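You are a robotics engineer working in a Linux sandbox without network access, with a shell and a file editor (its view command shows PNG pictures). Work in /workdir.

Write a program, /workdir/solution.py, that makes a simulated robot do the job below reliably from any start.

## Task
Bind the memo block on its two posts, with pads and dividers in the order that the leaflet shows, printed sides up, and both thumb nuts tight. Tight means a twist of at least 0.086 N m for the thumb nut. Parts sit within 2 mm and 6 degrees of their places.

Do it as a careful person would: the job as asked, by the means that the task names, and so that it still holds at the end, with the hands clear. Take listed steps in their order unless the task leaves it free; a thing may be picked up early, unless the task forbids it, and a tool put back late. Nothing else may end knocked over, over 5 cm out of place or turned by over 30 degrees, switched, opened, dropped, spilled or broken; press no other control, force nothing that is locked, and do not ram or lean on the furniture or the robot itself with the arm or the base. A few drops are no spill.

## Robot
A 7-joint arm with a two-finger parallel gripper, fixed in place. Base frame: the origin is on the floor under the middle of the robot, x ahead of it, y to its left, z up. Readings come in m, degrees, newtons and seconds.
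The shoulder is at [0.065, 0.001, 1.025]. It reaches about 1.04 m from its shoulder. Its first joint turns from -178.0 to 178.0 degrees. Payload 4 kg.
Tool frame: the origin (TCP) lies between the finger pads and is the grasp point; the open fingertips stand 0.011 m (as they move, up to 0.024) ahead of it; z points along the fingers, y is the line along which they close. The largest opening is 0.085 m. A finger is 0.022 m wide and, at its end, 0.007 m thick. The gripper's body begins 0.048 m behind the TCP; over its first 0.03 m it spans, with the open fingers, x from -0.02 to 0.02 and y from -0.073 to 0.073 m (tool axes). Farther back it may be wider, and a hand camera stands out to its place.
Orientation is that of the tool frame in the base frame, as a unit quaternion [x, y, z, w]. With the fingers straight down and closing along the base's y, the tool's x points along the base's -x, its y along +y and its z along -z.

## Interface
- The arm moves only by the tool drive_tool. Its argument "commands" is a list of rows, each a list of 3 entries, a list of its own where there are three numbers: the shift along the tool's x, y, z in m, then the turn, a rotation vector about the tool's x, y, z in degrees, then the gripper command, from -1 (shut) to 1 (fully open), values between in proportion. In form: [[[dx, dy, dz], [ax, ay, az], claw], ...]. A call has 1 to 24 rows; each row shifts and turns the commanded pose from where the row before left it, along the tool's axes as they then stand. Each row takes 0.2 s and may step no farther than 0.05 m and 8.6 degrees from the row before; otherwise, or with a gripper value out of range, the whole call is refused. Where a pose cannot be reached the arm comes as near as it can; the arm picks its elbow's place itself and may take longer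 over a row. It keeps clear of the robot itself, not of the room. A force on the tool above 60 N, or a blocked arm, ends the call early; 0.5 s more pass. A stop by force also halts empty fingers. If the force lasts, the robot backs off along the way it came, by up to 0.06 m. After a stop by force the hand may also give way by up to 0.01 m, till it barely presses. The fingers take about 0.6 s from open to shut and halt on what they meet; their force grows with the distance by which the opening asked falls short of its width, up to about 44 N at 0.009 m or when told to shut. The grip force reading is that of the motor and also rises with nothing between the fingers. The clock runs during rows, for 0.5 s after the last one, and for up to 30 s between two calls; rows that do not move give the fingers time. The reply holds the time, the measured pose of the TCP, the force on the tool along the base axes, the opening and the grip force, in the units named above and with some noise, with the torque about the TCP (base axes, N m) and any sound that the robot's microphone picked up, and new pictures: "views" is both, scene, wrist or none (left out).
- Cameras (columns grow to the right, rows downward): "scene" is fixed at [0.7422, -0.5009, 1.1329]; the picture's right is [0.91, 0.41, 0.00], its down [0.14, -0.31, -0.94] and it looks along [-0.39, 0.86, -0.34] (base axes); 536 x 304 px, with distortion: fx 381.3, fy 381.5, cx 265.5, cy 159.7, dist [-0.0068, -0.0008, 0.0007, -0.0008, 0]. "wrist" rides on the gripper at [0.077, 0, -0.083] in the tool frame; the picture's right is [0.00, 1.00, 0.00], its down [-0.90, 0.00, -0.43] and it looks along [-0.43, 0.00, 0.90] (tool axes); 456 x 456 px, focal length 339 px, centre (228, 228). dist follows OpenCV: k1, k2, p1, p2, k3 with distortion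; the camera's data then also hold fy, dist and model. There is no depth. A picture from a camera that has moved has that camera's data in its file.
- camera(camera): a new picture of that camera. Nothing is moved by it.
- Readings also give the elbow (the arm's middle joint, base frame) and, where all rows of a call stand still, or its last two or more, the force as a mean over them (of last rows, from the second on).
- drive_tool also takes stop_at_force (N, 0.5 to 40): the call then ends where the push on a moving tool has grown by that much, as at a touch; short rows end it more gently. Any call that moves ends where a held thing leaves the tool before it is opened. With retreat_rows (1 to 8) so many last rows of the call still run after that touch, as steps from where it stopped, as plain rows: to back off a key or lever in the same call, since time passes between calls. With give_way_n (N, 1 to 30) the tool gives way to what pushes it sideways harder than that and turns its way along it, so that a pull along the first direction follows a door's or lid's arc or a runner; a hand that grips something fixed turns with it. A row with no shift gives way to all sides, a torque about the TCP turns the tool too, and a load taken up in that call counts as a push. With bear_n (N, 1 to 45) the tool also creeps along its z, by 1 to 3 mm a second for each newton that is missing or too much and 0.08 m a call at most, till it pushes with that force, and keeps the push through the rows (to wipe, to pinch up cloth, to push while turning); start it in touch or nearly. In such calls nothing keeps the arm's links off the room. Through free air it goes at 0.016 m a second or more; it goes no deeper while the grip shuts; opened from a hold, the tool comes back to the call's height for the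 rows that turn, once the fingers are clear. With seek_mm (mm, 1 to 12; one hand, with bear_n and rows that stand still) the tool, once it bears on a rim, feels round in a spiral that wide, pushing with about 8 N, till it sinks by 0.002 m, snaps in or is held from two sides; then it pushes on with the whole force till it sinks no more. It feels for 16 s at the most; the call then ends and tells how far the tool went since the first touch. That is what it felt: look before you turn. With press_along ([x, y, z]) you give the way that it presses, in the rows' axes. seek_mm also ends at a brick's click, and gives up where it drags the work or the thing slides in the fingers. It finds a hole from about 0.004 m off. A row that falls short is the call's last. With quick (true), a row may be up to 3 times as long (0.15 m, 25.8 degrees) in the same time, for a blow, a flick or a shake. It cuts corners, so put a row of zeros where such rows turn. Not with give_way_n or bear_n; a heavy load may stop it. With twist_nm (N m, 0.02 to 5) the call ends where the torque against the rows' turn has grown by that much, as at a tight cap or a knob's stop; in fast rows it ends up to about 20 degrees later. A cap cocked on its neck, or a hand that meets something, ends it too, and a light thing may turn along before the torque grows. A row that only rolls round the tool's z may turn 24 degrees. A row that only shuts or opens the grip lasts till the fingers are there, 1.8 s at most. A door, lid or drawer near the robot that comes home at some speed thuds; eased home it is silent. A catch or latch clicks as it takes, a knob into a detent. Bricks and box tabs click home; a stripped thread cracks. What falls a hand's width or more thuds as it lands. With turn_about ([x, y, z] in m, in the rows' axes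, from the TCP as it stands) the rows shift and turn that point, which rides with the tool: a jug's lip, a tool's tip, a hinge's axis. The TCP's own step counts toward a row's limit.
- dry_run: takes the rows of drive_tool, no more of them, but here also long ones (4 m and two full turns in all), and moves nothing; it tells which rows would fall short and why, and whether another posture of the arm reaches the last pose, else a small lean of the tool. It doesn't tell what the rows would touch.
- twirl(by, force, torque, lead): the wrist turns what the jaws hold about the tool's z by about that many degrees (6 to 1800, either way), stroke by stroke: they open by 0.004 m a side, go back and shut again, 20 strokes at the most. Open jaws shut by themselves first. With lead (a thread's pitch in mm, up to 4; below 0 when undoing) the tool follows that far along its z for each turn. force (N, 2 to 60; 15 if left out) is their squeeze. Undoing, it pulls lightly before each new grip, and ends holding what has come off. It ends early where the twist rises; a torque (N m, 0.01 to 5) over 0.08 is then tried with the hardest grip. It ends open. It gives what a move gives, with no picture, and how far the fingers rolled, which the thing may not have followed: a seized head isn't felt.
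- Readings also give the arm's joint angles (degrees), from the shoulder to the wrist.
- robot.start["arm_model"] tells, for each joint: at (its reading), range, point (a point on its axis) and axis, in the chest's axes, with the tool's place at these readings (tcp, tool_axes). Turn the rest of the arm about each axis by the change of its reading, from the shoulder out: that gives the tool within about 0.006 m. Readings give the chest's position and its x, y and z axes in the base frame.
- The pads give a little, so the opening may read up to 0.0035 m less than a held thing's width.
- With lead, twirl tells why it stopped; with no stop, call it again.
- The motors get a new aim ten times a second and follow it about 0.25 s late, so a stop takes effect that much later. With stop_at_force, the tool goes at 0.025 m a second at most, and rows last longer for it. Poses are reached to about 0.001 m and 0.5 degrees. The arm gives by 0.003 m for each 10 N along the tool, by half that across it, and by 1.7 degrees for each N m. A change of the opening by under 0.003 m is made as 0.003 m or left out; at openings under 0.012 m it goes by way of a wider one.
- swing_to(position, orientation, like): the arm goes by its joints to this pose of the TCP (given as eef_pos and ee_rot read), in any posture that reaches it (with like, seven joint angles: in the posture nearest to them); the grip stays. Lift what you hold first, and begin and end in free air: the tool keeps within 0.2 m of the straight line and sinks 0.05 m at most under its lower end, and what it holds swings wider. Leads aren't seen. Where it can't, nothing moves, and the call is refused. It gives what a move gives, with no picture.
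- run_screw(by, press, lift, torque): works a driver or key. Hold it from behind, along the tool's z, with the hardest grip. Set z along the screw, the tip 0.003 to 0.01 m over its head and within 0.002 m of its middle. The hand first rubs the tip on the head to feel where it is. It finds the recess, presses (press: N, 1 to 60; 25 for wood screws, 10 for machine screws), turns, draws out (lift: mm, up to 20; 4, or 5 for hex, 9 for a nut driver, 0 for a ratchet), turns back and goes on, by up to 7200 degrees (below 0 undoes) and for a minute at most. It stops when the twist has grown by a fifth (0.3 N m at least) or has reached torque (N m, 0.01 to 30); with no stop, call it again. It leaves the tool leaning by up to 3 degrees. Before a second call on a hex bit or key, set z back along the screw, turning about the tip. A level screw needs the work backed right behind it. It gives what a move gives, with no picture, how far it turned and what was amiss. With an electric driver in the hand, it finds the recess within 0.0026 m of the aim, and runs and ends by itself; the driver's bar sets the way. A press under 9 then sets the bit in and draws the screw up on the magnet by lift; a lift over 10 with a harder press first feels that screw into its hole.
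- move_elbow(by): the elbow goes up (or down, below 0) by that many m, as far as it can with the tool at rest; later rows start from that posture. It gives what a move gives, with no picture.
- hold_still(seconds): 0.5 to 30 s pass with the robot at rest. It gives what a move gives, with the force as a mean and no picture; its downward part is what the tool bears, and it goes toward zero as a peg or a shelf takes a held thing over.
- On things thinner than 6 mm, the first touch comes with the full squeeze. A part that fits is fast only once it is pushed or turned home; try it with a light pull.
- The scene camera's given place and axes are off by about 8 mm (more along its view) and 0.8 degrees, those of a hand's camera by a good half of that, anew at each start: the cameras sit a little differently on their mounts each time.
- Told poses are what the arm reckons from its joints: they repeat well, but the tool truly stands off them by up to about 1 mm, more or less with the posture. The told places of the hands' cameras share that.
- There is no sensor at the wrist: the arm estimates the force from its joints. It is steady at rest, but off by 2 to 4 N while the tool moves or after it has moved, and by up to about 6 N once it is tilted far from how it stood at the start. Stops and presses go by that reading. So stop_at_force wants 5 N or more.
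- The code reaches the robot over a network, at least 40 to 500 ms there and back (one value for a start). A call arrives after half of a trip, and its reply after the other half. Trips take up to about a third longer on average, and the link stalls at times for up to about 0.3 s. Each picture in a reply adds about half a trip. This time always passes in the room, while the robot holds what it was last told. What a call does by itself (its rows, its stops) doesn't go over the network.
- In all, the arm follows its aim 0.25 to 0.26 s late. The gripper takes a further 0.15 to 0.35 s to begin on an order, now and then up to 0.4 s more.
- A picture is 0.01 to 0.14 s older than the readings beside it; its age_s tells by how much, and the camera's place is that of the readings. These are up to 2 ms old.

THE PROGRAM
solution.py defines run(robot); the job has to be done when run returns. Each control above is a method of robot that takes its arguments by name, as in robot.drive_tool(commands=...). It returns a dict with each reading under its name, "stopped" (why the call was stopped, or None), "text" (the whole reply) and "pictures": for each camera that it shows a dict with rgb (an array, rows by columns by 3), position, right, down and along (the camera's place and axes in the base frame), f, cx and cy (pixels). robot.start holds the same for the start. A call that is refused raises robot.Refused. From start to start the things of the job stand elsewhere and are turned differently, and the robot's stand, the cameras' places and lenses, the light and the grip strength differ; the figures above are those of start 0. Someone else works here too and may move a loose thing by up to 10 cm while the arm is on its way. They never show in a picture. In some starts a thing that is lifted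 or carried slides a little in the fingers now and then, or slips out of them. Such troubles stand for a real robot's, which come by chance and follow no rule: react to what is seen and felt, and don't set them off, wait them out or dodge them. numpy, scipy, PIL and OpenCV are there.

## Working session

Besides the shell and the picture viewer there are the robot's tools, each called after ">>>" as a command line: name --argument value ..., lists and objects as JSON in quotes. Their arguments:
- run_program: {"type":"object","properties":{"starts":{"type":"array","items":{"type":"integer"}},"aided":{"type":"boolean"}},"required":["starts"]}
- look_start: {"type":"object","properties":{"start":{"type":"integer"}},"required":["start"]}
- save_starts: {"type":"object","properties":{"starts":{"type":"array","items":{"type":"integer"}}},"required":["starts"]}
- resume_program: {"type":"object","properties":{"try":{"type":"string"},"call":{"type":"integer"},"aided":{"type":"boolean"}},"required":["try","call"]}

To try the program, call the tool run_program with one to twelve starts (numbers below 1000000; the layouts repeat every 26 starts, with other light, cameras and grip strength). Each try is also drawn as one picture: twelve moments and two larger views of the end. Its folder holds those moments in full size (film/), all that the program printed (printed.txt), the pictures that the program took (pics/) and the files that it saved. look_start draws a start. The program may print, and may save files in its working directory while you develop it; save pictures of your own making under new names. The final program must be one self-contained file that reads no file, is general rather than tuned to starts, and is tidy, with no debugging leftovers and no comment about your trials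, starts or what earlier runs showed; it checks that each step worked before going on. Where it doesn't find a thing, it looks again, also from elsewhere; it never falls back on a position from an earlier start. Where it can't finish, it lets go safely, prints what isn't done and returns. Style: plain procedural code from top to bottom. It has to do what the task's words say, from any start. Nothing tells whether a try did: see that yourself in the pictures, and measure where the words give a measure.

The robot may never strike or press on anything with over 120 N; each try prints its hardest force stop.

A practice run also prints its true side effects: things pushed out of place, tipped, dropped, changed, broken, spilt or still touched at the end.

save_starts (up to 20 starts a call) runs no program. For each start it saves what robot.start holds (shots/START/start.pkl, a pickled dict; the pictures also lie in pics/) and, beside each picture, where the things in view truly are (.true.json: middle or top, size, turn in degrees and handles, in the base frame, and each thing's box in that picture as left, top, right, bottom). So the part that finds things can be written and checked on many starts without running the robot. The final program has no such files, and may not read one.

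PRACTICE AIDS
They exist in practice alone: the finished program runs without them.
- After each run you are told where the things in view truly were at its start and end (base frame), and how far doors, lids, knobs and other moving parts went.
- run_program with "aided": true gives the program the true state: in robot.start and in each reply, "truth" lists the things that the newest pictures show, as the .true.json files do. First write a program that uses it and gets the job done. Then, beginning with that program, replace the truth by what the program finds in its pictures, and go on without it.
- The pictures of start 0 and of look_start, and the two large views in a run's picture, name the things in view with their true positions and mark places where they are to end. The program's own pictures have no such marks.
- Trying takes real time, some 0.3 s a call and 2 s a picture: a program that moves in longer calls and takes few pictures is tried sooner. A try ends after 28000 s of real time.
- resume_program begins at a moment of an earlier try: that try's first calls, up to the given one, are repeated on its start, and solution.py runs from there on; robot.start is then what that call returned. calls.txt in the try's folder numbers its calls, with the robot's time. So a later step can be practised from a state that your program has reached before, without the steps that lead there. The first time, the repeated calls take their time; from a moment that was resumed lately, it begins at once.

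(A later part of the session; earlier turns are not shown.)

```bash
             (pose(apply(job.leaflet.pose, (0, 0.15, 0)), turn('z', heading(job.leaflet.pose[:3, 0]))) @ pose((0, 0.03, 0.01)), (0.222, 0.04))]
    for board in job.boards:
        slabs.append((shifted(board.pose, -MM * UP), board.half + 1.5 * MM))
        slabs += [(board.pose @ pose((x, y, RAIL_HEIGHT - 0.5 * MM)), (0.004, 0.026)) for x, y in RAILS]
        slabs += [(board.pose @ pose((x, y, RAIL_HEIGHT - 0.5 * MM)), (0.004, 0.004)) for x, y in PINS]
    top = POST_TOP + 0.008 * bool(job.nuts_on)
    slabs.append((job.base.pose @ pose((0, 0, top * coarse)), job.base.half + 3 * MM))
    slabs.append((job.base.pose @ pose((0, -0.002, stack_height(job))), (0.061, 0.03)))
    slabs += [(job.base.pose @ pose((x, POST_Y, top)), [0.014 if x in job.nuts_on else 0.006] * 2) for x in (-POST_X, POST_X)]
    for thing in job.loose:
        if thing.pose is not None and not any(thing is other for other in without):
            slabs.append((thing.pose @ pose((0, 0, 0.8 * MM)), thing.half + 1.5 * MM))
            if thing.tab is not None:
                slabs.append((thing.pose @ pose((thing.tab, -0.03, 0.8 * MM)), (0.0135, 0.0055)))
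    return slabs


def headroom(job, slabs, points):
    """How high each point is above whatever lies under it."""
    room = points[..., 2] - job.table_z + MM
    low, high = points.reshape(-1, 3).min(axis=0), points.reshape(-1, 3).max(axis=0)
    for T, half in slabs:
        if np.linalg.norm((np.clip(T[:3, 3], low, high) - T[:3, 3])[:2]) < np.hypot(*half):
            local = apply(inverse(T), points)
            height = local[..., 2] / T[2, 2]
            over = (abs(local[..., 0] - height * T[2, 0]) < half[0]) & (abs(local[..., 1] - height * T[2, 1]) < half[1])
            room = np.where(over, np.minimum(room, height), room)
    return room


def fingertip_points(*gaps):
    return np.array([(x, side * (gap / 2 + y), tip_ahead(gap)) for gap in gaps for side in (-1, 1)
                     for x in np.linspace(-0.011, 0.011, 7) for y in (0, 0.007)])


def hand_points(gap):
    """Points on the fingers above their tips, the gripper's body, the camera and the wrist."""
    boxes = finger_boxes(gap)
    boxes = boxes[1:3] + boxes[4:] + [corners_of((-0.02, -0.073, -0.078), (0.02, 0.073, -0.048)),
                                      corners_of((0.04, -0.04, -0.115), (0.1, 0.04, -0.075))]
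    edges = [(a + b) / 2 for box in boxes for i, a in enumerate(box) for b in box[i:] if np.sum(a != b) < 2]
    return np.vstack([edges] + [round_rim((0, 0), 0.052, 8, 1)[:, :3] - back * UP for back in np.arange(0.1, 0.36, 0.05)])


def load_points(job):
    """Points on the hand and on what it holds, in the tool's axes."""
    points = [fingertip_points(job.gap), hand_points(job.gap)]
    if job.held is not None:
        points.append(apply(job.grip, grid(job.held.half, 0.02 if job.held.half[1] > 0.02 else 0.007).reshape(-1, 3) - job.held.thick * UP))
    return np.vstack(points)


def least_room(job, slabs, poses, points):
    return headroom(job, slabs, np.array([apply(T, points) for T in poses])).min()


def drawn_in(job, T, height, share):
    """The pose at another height, and this share of the way to an upright pose in the clear middle of the table."""
    middle = SHOULDER + 0.42 * toward(job.bearing)
    lean = Rotation.from_matrix(T[:3, :3] @ fingers_down(yaw_of(T)).T).as_rotvec()
    position = T[:3, 3] + share * (middle - T[:3, 3])
    axes = Rotation.from_rotvec(lean * min(1, max(1 - share, 0.27 / (np.linalg.norm(lean) + 1e-9)))).as_matrix()
    return pose((*position[:2], height), axes @ fingers_down(yaw_of(T)))


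def route(job, start, goal):
    """The shortest low way from start to goal that the arm can follow with the hand and its load clear of everything."""
    slabs, points = slabs_of(job, coarse=True), load_points(job)
    needed = min(0.012, least_room(job, slabs, (start, goal), points) - MM)
    lowest = min(start[2, 3], goal[2, 3])
    ways = [(rise + 0.25 * max(shares) + 0.05 * sum(shares), rise, shares) for rise in (0, 0.025, 0.05, 0.08, 0.12, 0.18, 0.25)
            for shares in ((0, 0), (0.25, 0.25), (0.5, 0), (0, 0.5), (0.6, 0.6), (1, 0), (0, 1), (1, 1))]
    for _, rise, shares in sorted(ways):
        stops = [drawn_in(job, T, max(T[2, 3], lowest + rise), share) for T, share in zip((start, goal), shares)]
        close = through(start, *stops, goal, step=0.015)
        if all(reachable(T, 0.006) for T in close[3:]) and least_room(job, slabs, close, points) > needed:
            return through(start, *stops, goal)
    return None


def travel(job, goal, gap=None):
    """Goes to a pose in free air. Where the arm doesn't get there, it rises and goes by its joints."""
    job.gap = job.gap if gap is None else gap
    path = route(job, job.aim, goal)
    if path is not None and follow(job, path):
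        return True
    if job.held is not None and not holding(job):
        return False
    high = job.table_z + 0.27
    move(job, shifted(job.aim, 0.03 * UP), drawn_in(job, job.aim, high, 0.7))
    swing(job, drawn_in(job, goal, high, 0.7))
    path = route(job, job.aim, goal)
    return path is not None and follow(job, path)


def aimed_at(point, axes, distance):
    """The pose from which the camera has the point at that distance, a little above the middle of its picture."""
    sight = axes @ CAMERA_AXES @ unit(np.array([0, -0.17, 1]))
    return pose(point - distance * sight - axes @ CAMERA_AT, axes)


def viewpoint(job, point, distance):
    """A pose within reach and clear of things from which to look down on the point."""
    slabs, points, near_yaw = slabs_of(job, coarse=True), load_points(job), wrap(yaw_of(job.aim) - bearing(point))
    yaws = sorted((0, -25, 25, -50, 50), key=lambda yaw: abs(yaw - near_yaw))
    poses = [aimed_at(point, fingers_down(bearing(point) + yaw, lean), distance + further)
             for further in (0, 0.05, 0.1) for lean in (15, 25, 35, 5, 45) for yaw in yaws]
    return next((T for T in poses if reachable(T, -0.01) and least_room(job, slabs, [T], points) > 0.02), None)


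# ---------------------------------------------------------------- choosing grasps and places

def seat_of(job, thing):
    """Where the thing's top face lies once it is on its posts."""
    if thing.name == 'nut':
        free_post = next(x for x in (-POST_X, POST_X) if x not in job.nuts_on)
        return job.base.pose @ pose((free_post, POST_Y, stack_height(job) + thing.thick))
    return job.base.pose @ pose((0, POST_Y - thing.holes[0, 1], stack_height(job) + thing.thick))


def placing_pose(job, thing, grip):
    """The tool's pose that holds the thing just above its posts, or None if the arm can't take it with this grip."""
    seat = shifted(seat_of(job, thing), (POST_TOP - stack_height(job) + HOVER) * UP)
    if thing.name == 'nut':
        axes = fingers_down(bearing(seat[:3, 3]) + NUT_ROLL)
        return pose(seat[:3, 3] - axes @ grip[:3, 3], axes) if angle_between(grip[:3, 2], -UP) < 8 else None
    poses = [T @ inverse(grip) for T in [seat] + [half_turned(seat)] * (thing.name == 'strip')]
    leaflet, points = slabs_of(job)[:2], hand_points(0.06)
    return min((T for T in poses if reachable(T, -0.01) and abs(roll_of(T)) < MAX_ROLL - 5
                and least_room(job, leaflet, [shifted(T, -0.04 * UP)], points) > 0.005), key=lambda T: abs(roll_of(T)), default=None)


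def plan_grasps(job, thing, without=()):
    """All the ways to take the thing across its width, best first. A leaning fingertip bites even on a thin edge."""
    is_nut, width = thing.name == 'nut', 2 * thing.half[1]
    slabs = slabs_of(job, [thing, *without])
    tips, hand = fingertip_points(width + OPEN_BY, width + OPEN_BY / 2, width), hand_points(width + OPEN_BY)
    wanted = 0.0095 if is_nut else 0.0055
    shifts = np.array([0.0]) if is_nut else np.arange(-0.048, 0.049, 0.004)
    plans = []
    for spin in range(0, 360, 15 if is_nut else 180):
        frame = thing.pose @ pose(np.zeros(3), turn('z', spin))
        for lean in (0, 15, 25, 35, 45) if is_nut else (14, 22, 30, 38, 46, 54):
            axes = fingers_down(0, lean)
            bite = axes @ (-0.011, 0, tip_ahead(width))
            first = frame @ pose(-bite * UP - (axes @ (0, 0, 0.016) if is_nut else bite + (0.005, 0, 0)) * (1, 0, 0), axes)
            moves = shifts[:, None, None] * frame[:3, 0] - wanted * frame[:3, 2]
            lack = np.maximum(-headroom(job, slabs, apply(first, tips) + moves).min(axis=1),
                              0.003 - headroom(job, slabs, apply(first, hand) + moves).min(axis=1))
            for shift, depth in zip(shifts, wanted - np.maximum(lack, 0) * frame[2, 2]):
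                T = shifted(first, shift * frame[:3, 0] - depth * frame[:3, 2])
                on_tab = thing.tab is not None and abs(shift + 0.002 - thing.tab * np.cos(np.radians(spin))) < 0.024
                if depth < (0.005 if is_nut else 0.0013) or on_tab or not (reachable(T) and reachable(shifted(T, 0.03 * frame[:3, 2]))):
                    continue
                cost = abs(shift) / 0.03 + lean / 20 + max(0, wanted - 0.0015 - depth) / MM + max(0, abs(roll_of(T)) - 125) / 20
                plans.append(Record(tool=T, depth=depth, cost=cost + abs(roll_of(T)) / 300, spin=spin, lean=lean, shift=shift))
    return sorted(plans, key=lambda plan: plan.cost)


def best_grasp(job, thing, to_bind):
    """The best grasp; for a thing that is to go on its posts, one that allows this without setting it down on the way."""
    best, level = None, angle_between(thing.pose[:3, 2], UP) < 1
    for plan in plan_grasps(job, thing):
        if best is not None and plan.cost > best.cost:
            break
        plan.cost += sum(2.0 for spin, shift in thing.failed if spin == plan.spin and abs(shift - plan.shift) < 0.012)
        plan.direct = to_bind and (level or thing.name != 'nut')
        placing = placing_pose(job, thing, inverse(plan.tool) @ thing.pose) if plan.direct else None
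        plan.direct = placing is not None
        plan.cost += max(0, abs(roll_of(placing)) - 125) / 20 if plan.direct else 4.0 * to_bind
        best = plan if best is None or plan.cost < best.cost else best
    return best


def lying_on(job, thing, views):
    """The loose things that lie on this one, as their heights and the colours where they overlap show."""
    found = []
    face = apply(thing.pose, grid(thing.half - MM, 0.002).reshape(-1, 3))
    if thing.tab is not None:
        face = np.vstack([face, apply(thing.pose, grid((0.011, 0.003), 0.002).reshape(-1, 3) + (thing.tab, -0.03, 0))])
    for other in job.loose:
        if other is thing or other.pose is None:
            continue
        local = apply(inverse(other.pose), face)
        under = (abs(local[:, :2]) < other.half - MM).all(axis=1)
        if other.name == 'nut':
            under &= np.linalg.norm(local[:, :2], axis=1) < other.half[0] - MM
        if under.sum() > 2:
            theirs, own, _ = mosaic(views, face[None, under], [lambda v, t=t: odds_of(v, t.colours) for t in (other, thing)])
            if np.mean(theirs - own) + np.clip(-local[under, 2].mean() / 0.004, -0.7, 0.7) > 0:
                found.append(other)
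    return found


def parking_pose(job, thing):
    """A pose of the tool that lays the held thing on a flat, free place, with room for the fingers."""
    points = job.points[::2, ::2]
    ground = -headroom(job, slabs_of(job), points) + MM
    levels = [job.table_z] + [board.pose[2, 3] for board in job.boards]
    radius, places = np.linalg.norm((points - SHOULDER)[..., :2], axis=2), []
    crowded = cv2.distanceTransform((ground < job.table_z + 0.02).astype(np.uint8), cv2.DIST_L2, 5) * 0.004
    needs = Record(name='space', half=np.maximum(thing.half + (0.008, 0.016), 0.03))
    for yaw in range(0, 180, 15):
        face = stencils(needs, yaw, 0.004, 0.009)[0]
        for level in levels:
            flat = (abs(ground - level) < 0.2 * MM) & (job.on_table[::2, ::2] > 0)
            fits = (cv2.filter2D(flat.astype(np.float32), -1, face, borderType=cv2.BORDER_CONSTANT) > 0.9995) & (abs(radius - 0.5) < 0.17)
            cost = np.linalg.norm((points - job.aim[:3, 3])[..., :2], axis=2) + abs(radius - 0.5) + 3 * np.maximum(0.08 - crowded, 0)
            for at in np.argwhere(fits[::2, ::2]) * 2:
                places += [(cost[tuple(at)], (*points[tuple(at)][:2], level + thing.thick), way) for way in (yaw, yaw + 180)]
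    now = heading((job.aim @ job.grip)[:3, 0])
    slabs, hand = slabs_of(job), hand_points(FULL_GAP)
    for _, position, yaw in sorted(places, key=lambda place: place[0] + abs(wrap(place[2] - now)) / 900):
        T = pose(position, turn('z', yaw)) @ inverse(job.grip)
        if reachable(T, -0.01) and reachable(shifted(T, 0.04 * UP)) and abs(roll_of(T)) < 140 and least_room(job, slabs, [T], hand) > 0.004:
            return T
    return None
E
python3 - <<'E'
s=open('/workdir/src/c_geom.py').read()
s=s.replace('''def reachable(T):
    span = np.linalg.norm(wrist_of(T) - SHOULDER)
    return WRIST_RANGE[0] < span < WRIST_RANGE[1] and abs(roll_of(T)) < MAX_ROLL''','''def reachable(T, leeway=0.0):
    span = np.linalg.norm(wrist_of(T) - SHOULDER)
    return WRIST_RANGE[0] - leeway < span < WRIST_RANGE[1] + leeway and abs(roll_of(T)) < MAX_ROLL + 500 * leeway''')
open('/workdir/src/c_geom.py','w').write(s)
s=open('/workdir/src/a_head.py').read()
s=s.replace("WRIST_RANGE = (0.275, 0.726)\nMAX_ROLL = 163.0","WRIST_RANGE = (0.285, 0.722)\nMAX_ROLL = 160.0")
s+='''
# How things are handled.
OPEN_BY = 0.01
SQUEEZE_BY = 0.0065
HOVER = 0.006
NUT_ROLL = 0.0
NUT_TWIST = 0.125
THREAD_LEAD = 0.8
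'''
open('/workdir/src/a_head.py','w').write(s)
E
cat > src/k_steps.py <<'E'


# ---------------------------------------------------------------- looking around

def look(job):
    """A picture from the hand camera, once the arm has come to rest."""
    follow(job, [job.aim], views='wrist')
    view = make_view(job.reading['pictures']['wrist'], job.reading['finger_gap'])
    view.camera = nudged(view.told, job.mount)
    if job.green is not None:
        label_view(view, job.green)
    return view


def look_at(job, point, distance=0.21):
    goal = viewpoint(job, point, distance)
    if goal is not None:
        travel(job, goal)
    return look(job)


def high_pose(direction, lean, radius=0.46, height=0.48):
    axes = fingers_down(direction, lean)
    return pose(SHOULDER * [1, 1, 0] + radius * toward(direction) + (TABLE_Z + height) * UP - axes @ CAMERA_AT, axes)


def survey(job, directions=(-40, -20, 0, 20, 40), **placing):
    """Pictures of the whole table from high above it."""
    if bearing(job.aim[:3, 3]) > job.bearing:
        directions = directions[::-1]
    views = []
    for direction in directions:
        goal = high_pose(job.bearing + direction, **{'lean': 40, **placing})
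        (move if job.aim[2, 3] > TABLE_Z + 0.3 else travel)(job, goal)
        views.append(look(job))
    return views


def calibrate_at_base(job, pairs):
    """Finds the camera's mount and the table's height exactly, from three views of the base and a touch on its top."""
    middle, views = job.base.pose[:3, 3], []
    for yaw in (-110, 0, 110):
        travel(job, pose(middle + 0.11 * UP, fingers_down(bearing(middle) + yaw)))
        views.append(look(job))
    if not find_base(job, views):
        return False
    top = grid(job.base.half, 0.035).reshape(-1, 3)
    fits = [fit(job.base, job.base.pose, [view], post_boxes(job), (0.02, 0.02, 0.02, 0.003, 0.003, 0.1)) for view in views]
    if min(share for _, share in fits) < 0.6 or np.ptp([T[:3, 3] for T, _ in fits], axis=0).max() > 0.025:
        return False
    pixels = [project(view, apply(T, top)) for view, (T, _) in zip(views, fits)]
    level_pairs = [Record(a=views[i], b=views[i - 1], at_a=pixels[i], at_b=pixels[i - 1]) for i in range(3)]
    axes = fingers_down(bearing(middle) + 30, 14)
    corner = np.array([-0.011, 0, tip_ahead(0.01)])
    on_top = pose(apply(job.base.pose, (0, -0.012, 0)) - axes @ corner, axes)
    travel(job, shifted(on_top, 0.06 * UP), gap=0.012)
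    move(job, shifted(on_top, 0.015 * UP))
    touched = feel_toward(job, shifted(on_top, -0.008 * UP), 5.0) > 2 * MM
    level = apply(job.tool, corner)[2]
    move(job, shifted(on_top, 0.06 * UP))
    if not touched or abs(level - TABLE_Z - BASE_HEIGHT) > 0.006:
        return False
    job.table_z, job.mount = level - BASE_HEIGHT, fit_mount(pairs, level_pairs, level)
    for view in views:
        view.camera = nudged(view.told, job.mount)
    return find_base(job, views)


def take_stock(job):
    """Finds the leaflet, the boards, the base and the loose things, and reads the order. Tells whether that has worked."""
    move(job, shifted(job.aim, max(TABLE_Z + 0.33 - job.aim[2, 3], 0) * UP), gap=FULL_GAP)
    swing(job, high_pose(job.bearing + np.copysign(40, bearing(job.aim[:3, 3]) - job.bearing), 40))
    views = survey(job)
    move(job, high_pose(job.bearing, 64, radius=0.42))
    views.append(look(job))
    job.green, pairs = table_colour(views[:5]), shared_spots(views)
    job.mount = fit_mount(pairs)
    for view in views:
        view.camera = nudged(view.told, job.mount)
        label_view(view, job.green)
    if not find_leaflet(job, views, pairs):
        return False
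    map_table(job, views[:5])
    if not (find_base(job, views[:5]) and calibrate_at_base(job, pairs)):
        return False
    for view in views:
        view.camera = nudged(view.told, job.mount)
    find_leaflet(job, views, pairs)
    map_table(job, views[:5])
    refresh(job, views[:5])
    job.order = read_order(job, views[5]) + ['cover', 'strip']
    return True


def look_for(job, thing):
    """Looks for a thing that has gone from its place: near there, on the memo block, and then all over the table."""
    if thing.last_seen is not None:
        refresh(job, [look_at(job, np.array([*thing.last_seen[:2], job.table_z]), 0.33)])
    if thing.pose is None:
        view = look_at(job, job.base.pose[:3, 3], 0.26)
        for height in np.linspace(stack_height(job), POST_TOP, 3) + thing.thick:
            if thing.pose is None:
                thing.pose = job.base.pose @ pose((0, 0, height))
                refresh(job, [view])
    if thing.pose is None:
        refresh(job, survey(job))
    if thing.pose is None:
        refresh(job, survey(job, (-52, -30, -10, 10, 30, 52), lean=30, radius=0.53, height=0.44))
    return thing.pose is not None


def held_box(job, view):
    return [] if job.held is None else [box_of(job.held, view.tool @ job.grip @ pose((0, 0, 0.002))) + side * 0.003 * view.tool[:3, axis]
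                                        for side in (-1, 1) for axis in (0, 1)]


def look_for_base(job):
    """Looks for the base, which isn't where it was, from higher up and to both sides of what the hand holds."""
    for distance, aside in ((0.3, 0.09), (0.3, -0.09), (0.42, 0.16), (0.42, -0.16)):
        middle = job.base.pose[:3, 3]
        view = look_at(job, middle + aside * toward(bearing(middle) + 90), distance)
        if find_base(job, [view], held_box(job, view)):
            return True
    return False


# ---------------------------------------------------------------- picking up and setting down

def refit_held(job, view):
    """Fits the held thing in the fingers. Tells how far it has shifted there, or None if it isn't seen."""
    thing, expected = job.held, view.tool @ job.grip
    slack = (0.02, 0.002, 0.002, 0.002, 0.004, 0.001) if thing.name == 'nut' else slack_for(thing, FREE)
    for first_miss in (0.004, 0.012):
        T, share = fit(thing, expected, [view], (), slack, first_miss)
        if share > 0.55:
            job.grip = inverse(view.tool) @ T
            return np.linalg.norm(box_of(thing, T) - box_of(thing, expected), axis=1).max()
    return None


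def let_go(job):
    """Opens the fingers, lifts the hand clear, and counts what it held as loose again."""
    thing, place = job.held, job.tool @ job.grip
    kept = holding(job)
    set_gap(job, 2 * thing.half[1] + OPEN_BY)
    job.held, thing.pose, thing.last_seen = None, place if kept else None, place[:3, 3]
    job.loose = sorted([*job.loose, thing], key=lambda other: (other.name == 'nut', other.name == 'strip'))
    move(job, shifted(job.aim, 0.012 * UP), shifted(job.aim, max(0.035, job.base.pose[2, 3] + 0.035 - job.aim[2, 3]) * UP), step=0.015)


def set_down(job):
    """Lays the held thing on a free place."""
    goal = parking_pose(job, job.held) if holding(job) else None
    if goal is not None and travel(job, shifted(goal, 0.025 * UP)) and holding(job):
        refit_held(job, look(job))
        room = least_room(job, slabs_of(job), [job.aim], load_points(job))
        feel_toward(job, shifted(job.aim, -(room - 1.5 * MM) * UP))
    elif holding(job):
        feel_toward(job, shifted(job.aim, -least_room(job, slabs_of(job), [job.aim], load_points(job)) * UP))
    let_go(job)


def clear_away(job, things, depth):
    for other in things[:1]:
        if depth < 3 and pick_up(job, other, False, depth + 1):
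            set_down(job)


def pick_up(job, thing, to_bind, depth=0):
    """One try at taking the thing; it may instead have to be looked for, or another thing be moved out of its way."""
    if thing.pose is None and not look_for(job, thing):
        return False
    thing.last_seen = thing.pose[:3, 3]
    views = [look_at(job, thing.pose[:3, 3])]
    refresh(job, views)
    if thing.pose is None or np.linalg.norm(thing.pose[:3, 3] - thing.last_seen) > 0.03:
        return False
    above = lying_on(job, thing, views)
    plan = None if above else best_grasp(job, thing, to_bind)
    if plan is None:
        beside = [other for other in job.loose if not above and other is not thing and other.pose is not None
                  and np.linalg.norm(other.pose[:3, 3] - thing.pose[:3, 3]) < 0.14 and plan_grasps(job, thing, [other])]
        clear_away(job, above + beside, depth)
        if not above + beside:
            drag_nearer(job, thing)
        return False

    width, before = 2 * thing.half[1], thing.pose
    if not travel(job, shifted(plan.tool, 0.03 * before[:3, 2]), gap=width + OPEN_BY):
        return False
    views.append(look(job))
    refresh(job, views[1:])
    if thing.pose is None or np.linalg.norm(thing.pose[:2, 3] - before[:2, 3]) > 0.004:
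        return False
    thing.pose = fit(thing, thing.pose, views, look_alikes(job, thing), slack_for(thing, FREE), 0.003)[0]
    if thing.name == 'nut' and angle_between(thing.pose[:3, 2], UP) < 8:
        thing.pose = fit(thing, pose(thing.pose[:3, 3]), views, look_alikes(job, thing), (0.02, 0.02, 0.02, 1e-4, 1e-4, 1e-4), 0.003)[0]
    plan = best_grasp(job, thing, to_bind)
    if plan is None or lying_on(job, thing, views):
        return False
    up = thing.pose[:3, 2]
    if not travel(job, shifted(plan.tool, 0.03 * up)):
        return False
    settle_at(job, shifted(plan.tool, (plan.depth + 0.004) * up), 0.5 * MM)
    bias = job.aim[:3, 3] - job.tool[:3, 3]
    short = feel_toward(job, shifted(plan.tool, bias - min(len(thing.failed), 2) * 0.5 * MM * up))
    job.held, job.grip, job.direct = thing, inverse(job.tool) @ thing.pose, plan.direct
    job.loose = [other for other in job.loose if other is not thing]
    if short < plan.depth - MM:
        set_gap(job, width - SQUEEZE_BY)
        if holding(job):
            move(job, shifted(job.aim, 0.008 * up), shifted(job.aim, 0.008 * up + 0.024 * UP), step=0.008)
    if holding(job) and refit_held(job, look(job)) is not None and holding(job):
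        return True
    thing.failed.append((plan.spin, plan.shift))
    set_down(job)
    return False


def drag_nearer(job, thing):
    print('no grasp', thing.name)


# ---------------------------------------------------------------- binding

def hover_over_posts(job):
    """Brings the held thing to just above its posts, after a look at the base from beside it."""
    thing = job.held
    for _ in range(4):
        goal = placing_pose(job, thing, job.grip)
        if goal is None:
            return False
        middle, across = job.base.pose[:3, 3], unit(goal[:3, 1] * (1, 1, 0))
        sight = aimed_at(middle, goal[:3, :3], 0.19)[:3, 3] * (1, 1, 0) + (goal[2, 3] + 0.012) * UP
        sides = [pose(sight + side * (thing.half[1] * 1.6 + 0.03) * across, goal[:3, :3]) for side in (-1, 1)]
        slabs, points = slabs_of(job, coarse=True), load_points(job)
        sides.sort(key=lambda T: (not (reachable(T) and least_room(job, slabs, [T], points) > 0.008), np.linalg.norm(T[:2, 3])))
        if not (travel(job, sides[0]) and holding(job)):
            return False
        view = look(job)
        if refit_held(job, view) is None:
            return False
        if not refit_base(job, [view], held_box(job, view)):
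            if not (find_base(job, [view], held_box(job, view)) or look_for_base(job)):
                return False
            continue
        for _ in range(3):
            goal = placing_pose(job, thing, job.grip)
            if goal is None or not (move(job, shifted(goal, 0.004 * UP)) and holding(job)):
                return False
            settle_at(job, goal)
            slid = refit_held(job, look(job))
            if slid is None or not holding(job):
                return False
            if slid < 0.7 * MM:
                return True
    return False


def is_seated(job, part):
    """Looks at a part that has been let go on the posts. Tells whether its holes are on them, and how far it sits too high."""
    seat, view = seat_of(job, part), look_at(job, job.base.pose[:3, 3] + stack_height(job) * UP, 0.19)
    refit_base(job, [view], [box_of(part, seat)])
    seat = seat_of(job, part)
    fits = [fit(part, T, [view], post_boxes(job), slack_for(part, FREE), with_bores=False) for T in (seat, shifted(seat, 0.006 * UP))]
    part.pose, share = max(fits, key=lambda entry: entry[1])
    off = apply(part.pose, part.holes) - apply(seat, part.holes)
    shows = face_share(part, part.pose, [view], part.colours, post_boxes(job))
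    on_posts = share > 0.5 and shows > 0.4 and np.linalg.norm(off[:, :2], axis=1).max() < 2 * MM
    return on_posts, (box_of(part, part.pose) - box_of(part, seat))[:, 2].max()


def press_down(job, part):
    """Presses a part that hangs on the posts down onto the stack, with the shut fingers between the posts."""
    spot = apply(job.base.pose, (0, POST_Y, stack_height(job) + part.thick))
    yaws = heading(job.base.pose[:3, 0]) + np.array([-90, 90])
    goal = pose(spot + tip_ahead(0) * UP, fingers_down(min(yaws, key=lambda yaw: abs(wrap(yaw - bearing(spot))))))
    above = shifted(goal, (POST_TOP - stack_height(job) + 0.012) * UP)
    travel(job, above, gap=0.012)
    feel_toward(job, shifted(goal, -MM * UP), 10.0)
    move(job, above, step=0.02)


def thread_on(job):
    """Lowers the held part over both posts and lets it go. Tells whether it then lies on the stack."""
    part = job.held
    for _ in range(3):
        if not hover_over_posts(job):
            break
        hover, seat = job.aim, seat_of(job, part)
        lowest = apply(job.tool, load_points(job))[:, 2].min()
        down = lowest - (seat[2, 3] - part.thick) - MM
        entered = feel_toward(job, shifted(hover, -min(HOVER + 0.005, down) * UP), 8.0) < 1.2 * MM
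        slid = refit_held(job, look(job))
        if entered and slid is not None and slid < 2 * MM:
            move(job, shifted(hover, -down * UP), step=0.005, stop_at_force=14.0)
            let_go(job)
            on_posts, too_high = is_seated(job, part)
            if on_posts and too_high > 2.5 * MM:
                press_down(job, part)
                on_posts, too_high = is_seated(job, part)
            return on_posts and too_high < 4 * MM
        move(job, shifted(hover, 0.01 * UP), step=0.01)
    set_down(job)
    return False


def screw_on(job):
    """Sets the held nut on the free post and turns it down tight. Tells whether it is tight and sits on the strip."""
    nut = job.held
    if not hover_over_posts(job):
        set_down(job)
        return False
    hover = job.aim
    if feel_toward(job, shifted(hover, -(HOVER + 0.005) * UP)) > 0.004:
        follow(job, [job.aim] * 2, bear_n=8.0, seek_mm=4.0)
    tight = False
    for _ in range(6):
        note(job, job.robot.twirl(by=1800, force=15, torque=NUT_TWIST, lead=THREAD_LEAD))
        tight = 'torque' in (job.reading['stopped'] or '')
        if job.reading['stopped']:
            break
    job.held, job.gap = None, job.reading['finger_gap']
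    move(job, shifted(job.aim, 0.04 * UP), step=0.01)
    seat = seat_of(job, nut)
    view = look_at(job, seat[:3, 3], 0.17)
    T, share = fit(nut, seat, [view], (), (0.003, 0.003, 0.003, 1e-4, 1e-4, 1e-4), 0.003)
    return tight


def bind(job, thing):
    """Puts one part or nut on, with as many tries as it takes within reason."""
    for _ in range(14):
        if not pick_up(job, thing, True):
            continue
        if not job.direct:
            set_down(job)
        elif thing.name == 'nut':
            if screw_on(job):
                job.nuts_on.append(next(x for x in (-POST_X, POST_X) if x not in job.nuts_on))
                return True
        elif thread_on(job):
            job.loose = [other for other in job.loose if other is not thing]
            job.stack.append(thing)
            return True
    return False


def run(robot):
    parts, nuts = make_parts(), [make_nut(), make_nut()]
    job = Record(robot=robot, gap=FULL_GAP, mount=np.zeros(6), green=None, table_z=TABLE_Z, held=None, stack=[], nuts_on=[],
                 loose=[*parts.values(), *nuts], bearing=table_bearing(robot.start['pictures']['scene']),
                 leaflet=make_thing('leaflet', ['white', 'grey'], (0.42, 0.3, 0.001)),
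                 base=make_thing('base', ['grey', 'white', 'cream'], (0.14, 0.074, BASE_HEIGHT)))
    note(job, robot.start)
    if not any(take_stock(job) for _ in range(3)):
        print('Not done: the leaflet or the base was not found.')
        return
    things = [parts[name] for name in job.order] + nuts
    for done, thing in enumerate(things):
        if not bind(job, thing):
            print('Not done:', ', '.join(rest.name for rest in things[done:]))
            break
    travel(job, high_pose(job.bearing, 20), gap=FULL_GAP)
E
sed -i "s/rim=np.vstack(rim), pose=None,/rim=np.vstack(rim), pose=None, last_seen=None, failed=[],/" src/f_shapes.py
cat > src/z_debug.py <<'E'


# ==== dev only
import pickle as _pk, copy as _cp, time as _tm, traceback as _tb
np.set_printoptions(precision=2,suppress=True,linewidth=220)
_LOG=[]; _J=[None]; _SN=[]; _NV=[0]; _DEPTH=[0]
def _p(*a):
    j=_J[0]; _LOG.append(('%5.0f v%-3d '%(j.reading['clock'],_NV[0]) if j is not None and hasattr(j,'reading') else '')+' '*_DEPTH[0]+' '.join(str(x) for x in a))
def _ps(T): return 'None' if T is None else '(%.1f %.1f %.1f y%.1f t%.1f)'%(*(T[:3,3]*1000),heading(T[:3,0]),angle_between(T[:3,2],UP*np.sign(T[2,2])))
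def _fm(x):
    if isinstance(x,np.ndarray) and x.shape==(4,4): return _ps(x)
    if isinstance(x,Record) and hasattr(x,'name'): return x.name
    if isinstance(x,Record) and hasattr(x,'cost'): return 'plan(spin%d lean%d shift%.0f depth%.1f cost%.1f roll%.0f %s)'%(x.spin,x.lean,x.shift*1000,x.depth*1000,x.cost,roll_of(x.tool),'direct' if getattr(x,'direct',0) else 'INDIRECT')
    if isinstance(x,Record): return ''
    if isinstance(x,(float,np.floating)): return '%.2fm'%(x*1000) if abs(x)<0.1 else '%.2f'%x
    if isinstance(x,(list,tuple)): return '['+' '.join(_fm(y) for y in x[:4])+']'
    if isinstance(x,np.ndarray): return ''
    return str(x)
def _snap(tag):
    j=_J[0]; _SN.append((tag,_NV[0],_cp.deepcopy({k:v for k,v in vars(j).items() if k not in('robot','reading','points','on_table','near_table')})))
def _wrap(name,pre=False,post=None,snap=False):
    f=globals()[name]
    def g(*a,**k):
        if a and isinstance(a[0],Record) and hasattr(a[0],'robot'): _J[0]=a[0]
        if snap: _snap(name+' '+' '.join(_fm(x) for x in a[1:2]))
        if pre: _p(name,*[_fm(x) for x in a[1:]]); _DEPTH[0]+=1
        try: r=f(*a,**k)
        finally: _DEPTH[0]-=pre
        e=post(r,*a) if post else ''
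        if e is not None: _p(name,*([] if pre else [_fm(x) for x in a[1:2]]),'->',_fm(r),e)
        return r
    globals()[name]=g
def _look(r,*a): _NV[0]+=1
def _st(j): return 'gap%.1f F%.0f'%(j.reading['finger_gap']*1000,j.reading['grip_force'])
_wrap('look',post=_look)
for _n in('take_stock','look_for','look_for_base','set_down','hover_over_posts','press_down','thread_on','screw_on','drag_nearer','swing'): _wrap(_n,True,snap=True)
_wrap('pick_up',True,snap=True,post=lambda r,j,*a:_st(j))
_wrap('calibrate_at_base',post=lambda r,j,*a:'mount %s %s table %.1f base %s'%(j.mount[:3]*1000,np.degrees(j.mount[3:]),j.table_z*1000,_ps(j.base.pose)))
_wrap('best_grasp',snap=True,post=lambda r,j,t,*a:_ps(t.pose)+' sh%.2f'%getattr(t,'share',0))
_wrap('lying_on',post=lambda r,*a:'' if r else None)
_wrap('feel_toward',post=lambda r,j,*a:str(j.reading['stopped'] or '')[:40])
_wrap('refit_held',snap=True,post=lambda r,j,*a:_ps(j.grip)+' '+_st(j))
_wrap('refit_base',snap=True,post=lambda r,j,*a:_ps(j.base.pose))
_wrap('find_base',post=lambda r,j,*a:_ps(j.base.pose))
_wrap('is_seated',snap=True,post=lambda r,j,p:'off %s'%((apply(p.pose,p.holes)-apply(seat_of(j,p),p.holes)).ravel()*1000))
_wrap('route',post=lambda r,j,a,b:None if r is not None else 'NO ROUTE to '+_ps(b))
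_wrap('follow',post=lambda r,j,path,*a:None if r or 'grown' in str(j.reading['stopped']) else 'SHORT %s want %s at %s %s'%(str(j.reading['stopped'])[:90],_ps(path[-1]),_ps(j.tool),j.reading['joint angles']))
_wrap('parking_pose')
_wrap('read_order',post=lambda r,*a:'' if r!='blue purple green teal yellow red orange white pink'.split() else None)
_run=run
def run(robot):
    t0=_tm.process_time(); tw=robot.twirl
    class R:
        def __getattr__(s,n): return getattr(robot,n)
        def twirl(s,**k):
            r=tw(**k); _p('twirl',k,r['stopped'],'z%.1f'%(r['eef_pos'][2]*1000),r['text'][:330].replace('\n',' | ')); return r
    try: _run(R())
    except Exception: _p(_tb.format_exc()); print(_tb.format_exc()[-500:])
    j=_J[0]; open('log.txt','w').write('\n'.join(_LOG)+'\n')
    _pk.dump(dict(snaps=_SN,fixed={k:getattr(j,k,None) for k in('on_table','near_table')},origin=j.points[0,0] if hasattr(j,'points') else None),open('snaps.pkl','wb'))
    print('stack',len(j.stack),'nuts',len(j.nuts_on),'views',_NV[0],'cpu',round(_tm.process_time()-t0))
E
cat > build.sh <<'E'
#!/bin/sh
cd /workdir; cat src/[a-s]_*.py > solution.py; [ "$1" = final ] || cat src/z_debug.py >> solution.py; python3 -m py_compile solution.py
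E
chmod +x build.sh; ./build.sh; python3 - <<'E'
from lib import *
for y,l in((30,0),(100,40),(-150,20)):
    T=pose([0,0,0],turn('x',10)@fingers_down(y,l)); print(yaw_of(T))
E
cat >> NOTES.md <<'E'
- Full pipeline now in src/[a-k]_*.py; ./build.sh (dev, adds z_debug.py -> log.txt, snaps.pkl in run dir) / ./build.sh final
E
```

```text
29.999999999999993
100.65414370594243
-148.48088246197796
```

>>> run_program --starts '[107,104]'

```text
start 107: the program ran to its end; ended at 1343 s after 995 calls; force stops 0; side effects: none; picture: runs/017_start107/film.png
truly, at the start (base frame, m): memo block base middle [0.359, 0.461, 0.773], turned -15.0 degrees; blue paper pad middle [0.051, 0.624, 0.753], turned 57.0 degrees; purple tab divider middle [0.564, 0.312, 0.754], turned -41.0 degrees; green paper pad middle [-0.011, 0.737, 0.746], turned 55.0 degrees; teal tab divider middle [0.253, 0.653, 0.754], turned -46.0 degrees; yellow paper pad middle [0.72, 0.248, 0.753], turned 17.0 degrees; red tab divider middle [0.122, 0.524, 0.754], turned -46.0 degrees; orange paper pad middle [0.184, 0.792, 0.75], turned -87.0 degrees; white tab divider middle [0.677, 0.214, 0.754], turned -41.0 degrees; pink paper pad middle [0.105, 0.457, 0.746], turned 132.0 degrees; floral memo cover middle [0.546, 0.093, 0.756], turned 72.0 degrees; thumb nut middle [0.419, 0.317, 0.746], turned -107.0 degrees; thumb nut middle [0.253, 0.392, 0.746], turned 178.0 degrees
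truly, at the end (base frame, m): memo block base middle [0.359, 0.461, 0.773], turned -14.0 degrees; blue paper pad middle [0.359, 0.463, 0.768], turned -14.0 degrees; purple tab divider middle [0.358, 0.459, 0.771], turned -14.0 degrees; green paper pad middle [0.359, 0.463, 0.774], turned -14.0 degrees; teal tab divider middle [0.327, 0.345, 0.741], turned -15.0 degrees; yellow paper pad middle [0.72, 0.248, 0.753], turned 17.0 degrees; red tab divider middle [0.121, 0.524, 0.754], turned -46.0 degrees; orange paper pad middle [0.184, 0.792, 0.75], turned -87.0 degrees; white tab divider middle [0.677, 0.214, 0.754], turned -41.0 degrees; pink paper pad middle [0.105, 0.457, 0.746], turned 132.0 degrees; floral memo cover middle [0.546, 0.093, 0.756], turned 72.0 degrees; brass binding strip middle [0.559, 0.078, 0.754], turned -41.0 degrees; thumb nut middle [0.42, 0.318, 0.746], turned -108.0 degrees; thumb nut middle [0.253, 0.392, 0.746], turned 178.0 degrees
Not done: teal, yellow, red, orange, white, pink, cover, strip, nut, nut
stack 3 nuts 0 views 212 cpu 93

start 104: the program ran to its end; ended at 781 s after 466 calls; force stops 0; side effects: none; picture: runs/017_start104/film.png
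truly, at the start (base frame, m): memo block base middle [0.394, 0.421, 0.773], turned 118.0 degrees; blue paper pad middle [0.115, 0.451, 0.757], turned 115.0 degrees; purple tab divider middle [0.563, 0.231, 0.754], turned -45.0 degrees; green paper pad middle [0.01, 0.553, 0.755], turned -48.0 degrees; teal tab divider middle [0.244, 0.561, 0.754], turned -48.0 degrees; yellow paper pad middle [0.479, 0.006, 0.752], turned -155.0 degrees; red tab divider middle [0.107, 0.438, 0.754], turned -48.0 degrees; orange paper pad middle [0.144, 0.734, 0.753], turned 26.0 degrees; white tab divider middle [0.668, 0.125, 0.754], turned -45.0 degrees; pink paper pad middle [0.191, 0.595, 0.757], turned 62.0 degrees; floral memo cover middle [0.674, 0.266, 0.744], turned 15.0 degrees; brass binding strip middle [0.541, -0.002, 0.754], turned -46.0 degrees; thumb nut middle [0.359, 0.232, 0.746], turned -73.0 degrees; thumb nut middle [0.235, 0.365, 0.746], turned 90.0 degrees; pad board middle [0.128, 0.558, 0.746], turned -48.0 degrees
truly, at the end (base frame, m): memo block base middle [0.394, 0.421, 0.773], turned 118.0 degrees; blue paper pad middle [0.392, 0.42, 0.768], turned 118.0 degrees; purple tab divider middle [0.396, 0.422, 0.771], turned 118.0 degrees; green paper pad middle [0.393, 0.421, 0.774], turned 118.0 degrees; teal tab divider middle [0.292, 0.367, 0.741], turned -59.0 degrees; yellow paper pad middle [0.479, 0.006, 0.752], turned -155.0 degrees; red tab divider middle [0.107, 0.438, 0.754], turned -48.0 degrees; orange paper pad middle [0.144, 0.734, 0.753], turned 26.0 degrees; white tab divider middle [0.668, 0.125, 0.754], turned -45.0 degrees; pink paper pad middle [0.071, 0.607, 0.748], turned 45.0 degrees; floral memo cover middle [0.674, 0.266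, 0.744], turned 15.0 degrees; brass binding strip middle [0.541, -0.002, 0.754], turned -46.0 degrees; thumb nut middle [0.359, 0.232, 0.746], turned -73.0 degrees; thumb nut middle [0.234, 0.364, 0.746], turned 90.0 degrees; memo block leaflet middle [0.532, 0.532, 0.873], turned -45.0 degrees
Not done: teal, yellow, red, orange, white, pink, cover, strip, nut, nut
stack 3 nuts 0 views 114 cpu 78
```

```bash
cd /workdir && head -75 runs/017_start107/log.txt | cut -c1-230
```

```text
    0 v0   take_stock
    1 v0    swing (29.5 453.5 1106.7 y93.9 t40.0)
    5 v0    swing -> None 
   20 v6    find_base [   ] -> True (355.9 458.9 766.0 y-14.6 t0.0)
   40 v8    follow [(355.9 458.9 876.0 y57.2 t0.0) (355.9 458.9 876.0 y65.0 t0.0) (355.9 458.9 876.0 y72.9 t0.0) (355.9 458.9 876.0 y80.8 t0.0)] -> False SHORT None want (355.9 458.9 876.0 y167.2 t0.0) at (356.3 458.6 875.4 y102.1
   42 v8    swing (322.2 375.1 1010.0 y167.2 t0.0)
   52 v8    swing -> None 
   55 v9    find_base [  ] -> True (358.1 461.0 766.2 y-14.5 t0.0)
   63 v9    follow [(355.4 454.2 803.3 y87.2 t14.0) (355.4 454.2 799.4 y87.2 t14.0) (355.4 454.2 795.6 y87.2 t14.0) (355.4 454.2 791.8 y87.2 t14.0)] -> False SHORT stopped in row 6: the force on the tool changed by as much as was 
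   63 v9    feel_toward (355.4 454.2 784.1 y87.2 t14.0) -> 8.09m stopped in row 6: the force on the tool 
   64 v9    find_base [  ] -> True (359.0 461.8 765.5 y-14.6 t0.0)
   64 v9    calibrate_at_base [   ] -> True mount [ 2.32 -0.1   6.43] [-0.1   0.02 -0.21] table 740.3 base (359.0 461.8 765.5 y-14.6 t0.0)
   64 v9   take_stock -> True 
   64 v9   pick_up blue True
   79 v10   best_grasp blue -> plan(spin0 lean14 shift0 depth5.5 cost0.8 roll-39 direct) (51.2 624.7 755.1 y57.3 t6.7) sh0.96
   86 v11   best_grasp blue -> plan(spin0 lean14 shift0 depth5.5 cost0.8 roll-39 direct) (51.1 624.7 755.1 y57.3 t6.8) sh0.94
   96 v11   feel_toward (49.9 627.8 771.6 y58.9 t13.8) -> 0.72m 
  101 v12   refit_held  -> 1.15m (-5.0 0.2 16.3 y0.0 t14.1) gap52.2 F42
  101 v12  pick_up -> True gap52.2 F42
  101 v12  thread_on
  101 v12   hover_over_posts
  105 v13    refit_held  -> 3.09m (-4.9 0.5 15.8 y0.1 t15.7) gap52.2 F42
  105 v13    refit_base [] -> True (358.5 461.5 765.4 y-14.8 t0.0)
  114 v14    refit_held  -> 0.93m (-4.9 0.6 15.6 y0.1 t15.8) gap52.2 F42
  122 v15    refit_held  -> 1.00m (-4.9 0.8 15.4 y0.1 t16.3) gap52.2 F42
  131 v16    refit_held  -> 3.90m (-5.0 0.2 16.3 y0.0 t14.2) gap52.2 F42
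  134 v17    refit_held  -> 2.92m (-4.9 0.4 15.7 y0.1 t15.7) gap52.2 F42
  134 v17    refit_base [] -> True (358.5 461.3 765.1 y-14.9 t0.0)
  143 v18    refit_held  -> 0.49m (-4.9 0.5 15.8 y0.1 t15.4) gap52.2 F43
  143 v18   hover_over_posts -> True 
  145 v18   feel_toward (360.2 464.1 821.4 y-13.3 t15.8) -> 0.04m 
  146 v19   refit_held  -> 2.70m (-5.0 0.1 16.3 y0.0 t14.3) gap52.2 F42
  147 v19   hover_over_posts
  150 v20    refit_held  -> 1.14m (-5.0 0.3 16.2 y0.0 t14.8) gap52.2 F42
  150 v20    refit_base [] -> True (358.4 461.5 765.1 y-14.7 t0.0)
  158 v21    refit_held  -> 1.31m (-5.1 0.1 16.4 y0.0 t14.2) gap52.2 F43
  167 v22    refit_held  -> 0.50m (-5.0 0.1 16.3 y0.1 t14.5) gap52.2 F42
  167 v22   hover_over_posts -> True 
  168 v22   feel_toward (359.8 463.7 821.7 y-14.3 t14.2) -> -0.40m 
  169 v23   refit_held  -> 0.50m (-5.0 0.1 16.2 y0.1 t14.3) gap52.2 F43
  177 v24   refit_base [] -> True (358.7 461.5 764.6 y-14.6 t0.0)
  177 v24   is_seated blue -> [True 2.24m] off [-0.38  0.52  1.99 -0.36  0.6   1.26]
  177 v24  thread_on -> True 
  177 v24  pick_up purple True
  181 v25   best_grasp purple -> plan(spin0 lean14 shift0 depth5.5 cost1.0 roll-80 direct) (566.1 315.4 754.4 y-40.8 t0.4) sh1.00
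  186 v26   best_grasp purple -> plan(spin0 lean14 shift0 depth5.5 cost1.0 roll-80 direct) (566.1 315.4 754.4 y-40.8 t0.4) sh0.97
  193 v26   feel_toward (566.7 315.5 772.2 y-40.9 t13.8) -> -1.08m 
  197 v26   follow [(566.7 315.4 780.2 y-40.9 t13.8) (566.7 315.4 786.2 y-40.9 t13.8) (566.7 315.4 792.2 y-40.9 t13.8) (566.7 315.4 798.2 y-40.9 t13.8)] -> False SHORT stopped in row 5: the held thing left the tool; the commanded 
  197 v26   set_down
  200 v26   set_down -> None 
  200 v26  pick_up -> False gap61.9 F0
  200 v26  pick_up purple True
  200 v26   look_for purple
  203 v27   look_for -> True 
  207 v28   best_grasp purple -> plan(spin180 lean14 shift0 depth5.5 cost1.1 roll116 direct) (562.9 310.3 754.1 y-39.3 t0.2) sh1.00
  214 v29   best_grasp purple -> plan(spin180 lean14 shift0 depth5.5 cost1.1 roll116 direct) (563.1 310.4 754.6 y-39.2 t0.7) sh0.97
  221 v29   feel_toward (562.7 311.4 771.0 y140.9 t13.7) -> -0.21m 
  226 v30   refit_held  -> 1.36m (-4.3 0.1 15.4 y-179.6 t14.3) gap52.2 F42
  226 v30  pick_up -> True gap52.2 F42
  226 v30  thread_on
  226 v30   hover_over_posts
  229 v31    refit_held  -> 5.52m (-5.4 0.0 19.3 y180.0 t13.2) gap52.2 F42
  229 v31    refit_base [] -> True (359.0 462.0 764.7 y-14.6 t0.0)
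  238 v32    refit_held  -> 0.51m (-5.4 0.1 19.4 y-180.0 t13.4) gap52.2 F42
  238 v32   hover_over_posts -> True 
  239 v32   feel_toward (358.6 464.8 821.5 y165.0 t13.1) -> 0.12m 
  240 v33   refit_held  -> 0.22m (-5.4 0.1 19.3 y180.0 t13.3) gap52.2 F42
  243 v33   follow [(358.6 464.8 816.7 y165.0 t13.1) (358.6 464.8 811.9 y165.0 t13.1) (358.6 464.8 807.2 y165.0 t13.1) (358.6 464.8 802.4 y165.0 t13.1)] -> False SHORT stopped in row 6: the held thing left the tool; the commanded 
  249 v34   refit_base [] -> True (358.6 460.6 764.5 y-14.8 t0.0)
  249 v34   is_seated purple -> [True 1.87m] off [-0.21  0.61  1.3  -0.18  0.73  1.72]
  249 v34  thread_on -> True 
  249 v34  pick_up green True
  253 v34   follow [(373.7 414.2 858.2 y107.1 t15.0) (342.1 436.9 858.4 y106.1 t15.0) (310.4 459.5 858.6 y105.2 t15.0) (278.7 482.2 858.7 y104.2 t15.0)] -> False SHORT None want (-6.3 686.3 860.2 y95.5 t15.0) at (-6.4 686.7 863.2 
  256 v34   swing (213.5 443.3 1010.3 y95.5 t15.0)
  257 v34   swing -> None 
```

```bash
cd /workdir && sed -n 6p runs/017_start107/log.txt | cut -c200-; grep -n "left the tool" runs/017_start107/log.txt | head -1 | cut -c130-; grep -A42 -m1 "pick_up teal" runs/017_start104/log.txt | sed 's/follow \[.*\] -> False//' | cut -c1-170; head -30 runs/017_start107/calls.txt | cut -c1-200 | tail -14
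```

```text
315.4 798.2 y-40.9 t13.8)] -> False SHORT stopped in row 5: the held thing left the tool; the commanded pose is now the measured one want (566.7 315.4 804.2 y-40.9 t13.8) at (566.4 314.5 803.6 y-40.7 t13.7) [60.7, 56.4, 44.0, 77.3, -27.8, 54.3, -58.3]
  217 v31  pick_up teal True
  220 v32   lying_on teal -> [pink] 
  220 v32   pick_up pink False 1
  224 v33    best_grasp pink -> plan(spin0 lean14 shift0 depth4.1 cost0.8 roll-18 INDIRECT) (190.5 594.9 758.9 y61.8 t1.2) sh1.00
  228 v34    best_grasp pink -> plan(spin0 lean14 shift0 depth4.5 cost0.8 roll-19 INDIRECT) (190.4 595.1 758.8 y61.7 t1.8) sh0.95
  238 v34    feel_toward (189.7 595.5 776.8 y62.1 t13.3) -> -0.26m 
  242 v35    refit_held  -> 0.81m (-4.3 -0.1 17.1 y-0.3 t13.7) gap51.9 F20
  242 v35   pick_up -> True gap51.9 F20
  242 v35   set_down
  242 v35    parking_pose pink -> (70.9 605.8 767.4 y44.7 t13.7) 
  246 v36    refit_held  -> 0.16m (-4.4 -0.1 17.1 y-0.3 t13.6) gap51.9 F21
  248 v36    feel_toward (70.9 605.8 769.9 y44.7 t13.7) -> -0.36m 
  251 v36   set_down -> None 
  251 v36  pick_up -> False gap62.0 F0
  251 v36  pick_up teal True
  253 v37   best_grasp teal -> plan(spin180 lean14 shift8 depth5.5 cost1.2 roll66 direct) (247.0 563.3 754.3 y-48.3 t0.1) sh1.00
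  258 v38   best_grasp teal -> plan(spin180 lean14 shift8 depth5.5 cost1.2 roll66 direct) (247.2 563.2 754.7 y-48.3 t0.8) sh0.97
  268 v38   feel_toward (241.1 569.1 771.9 y131.9 t14.3) -> -0.24m 
  272 v39   refit_held  -> 0.76m (-12.9 -0.0 14.5 y180.0 t14.5) gap51.9 F21
  272 v39  pick_up -> True gap51.9 F21
  272 v39  thread_on
  272 v39   hover_over_posts
  280 v40    refit_held  -> 0.29m (-12.8 -0.1 14.5 y180.0 t14.7) gap51.9 F20
  280 v40    refit_base [] -> False (393.7 421.1 764.5 y117.8 t0.0)
  280 v40    find_base [] -> True (393.5 421.2 766.2 y117.6 t0.0)
  282 v41    refit_held  -> 0.02m (-12.8 -0.1 14.5 y180.0 t14.7) gap51.9 F21
  282 v41    refit_base [] -> False (393.5 421.2 766.2 y117.6 t0.0)
  282 v41    find_base [] -> True (393.2 421.4 766.1 y117.6 t0.0)
  284 v42    refit_held  -> 0.07m (-12.8 -0.1 14.5 y180.0 t14.6) gap51.9 F21
  284 v42    refit_base [] -> False (393.2 421.4 766.1 y117.6 t0.0)
  284 v42    find_base [] -> True (393.2 421.4 766.2 y117.6 t0.0)
  287 v43    refit_held  -> 0.10m (-12.8 -0.1 14.5 y180.0 t14.7) gap51.9 F21
  287 v43    refit_base [] -> False (393.2 421.4 766.2 y117.6 t0.0)
  287 v43    find_base [] -> True (393.1 421.3 766.3 y117.6 t0.0)
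  287 v43   hover_over_posts -> False 
  287 v43   set_down
  287 v43    parking_pose teal -> (291.0 398.3 759.3 y-60.0 t14.7) 
  290 v44    refit_held  -> 0.25m (-12.7 -0.0 14.5 y180.0 t14.7) gap51.9 F20
  292 v44    feel_toward (291.0 398.3 764.4 y-60.0 t14.7) -> -0.82m 
  295 v44   set_down -> None 
  295 v44  thread_on -> False 
  295 v44  pick_up teal True
  299 v45   best_grasp teal -> plan(spin180 lean14 shift8 depth1.7 cost3.8 roll-127 direct) (286.0 405.4 741.2 y119.9 t0.8) sh0.99
17 36.6 s drive_tool
18 37.5 s drive_tool
19 40.5 s drive_tool
20 42.2 s drive_tool
21 52.2 s swing_to
22 54.3 s drive_tool
23 55.2 s drive_tool
24 60.1 s drive_tool
25 61.2 s drive_tool
26 63.0 s drive_tool
27 64.2 s drive_tool
28 78.5 s drive_tool
29 79.4 s drive_tool
30 84.7 s drive_tool
```

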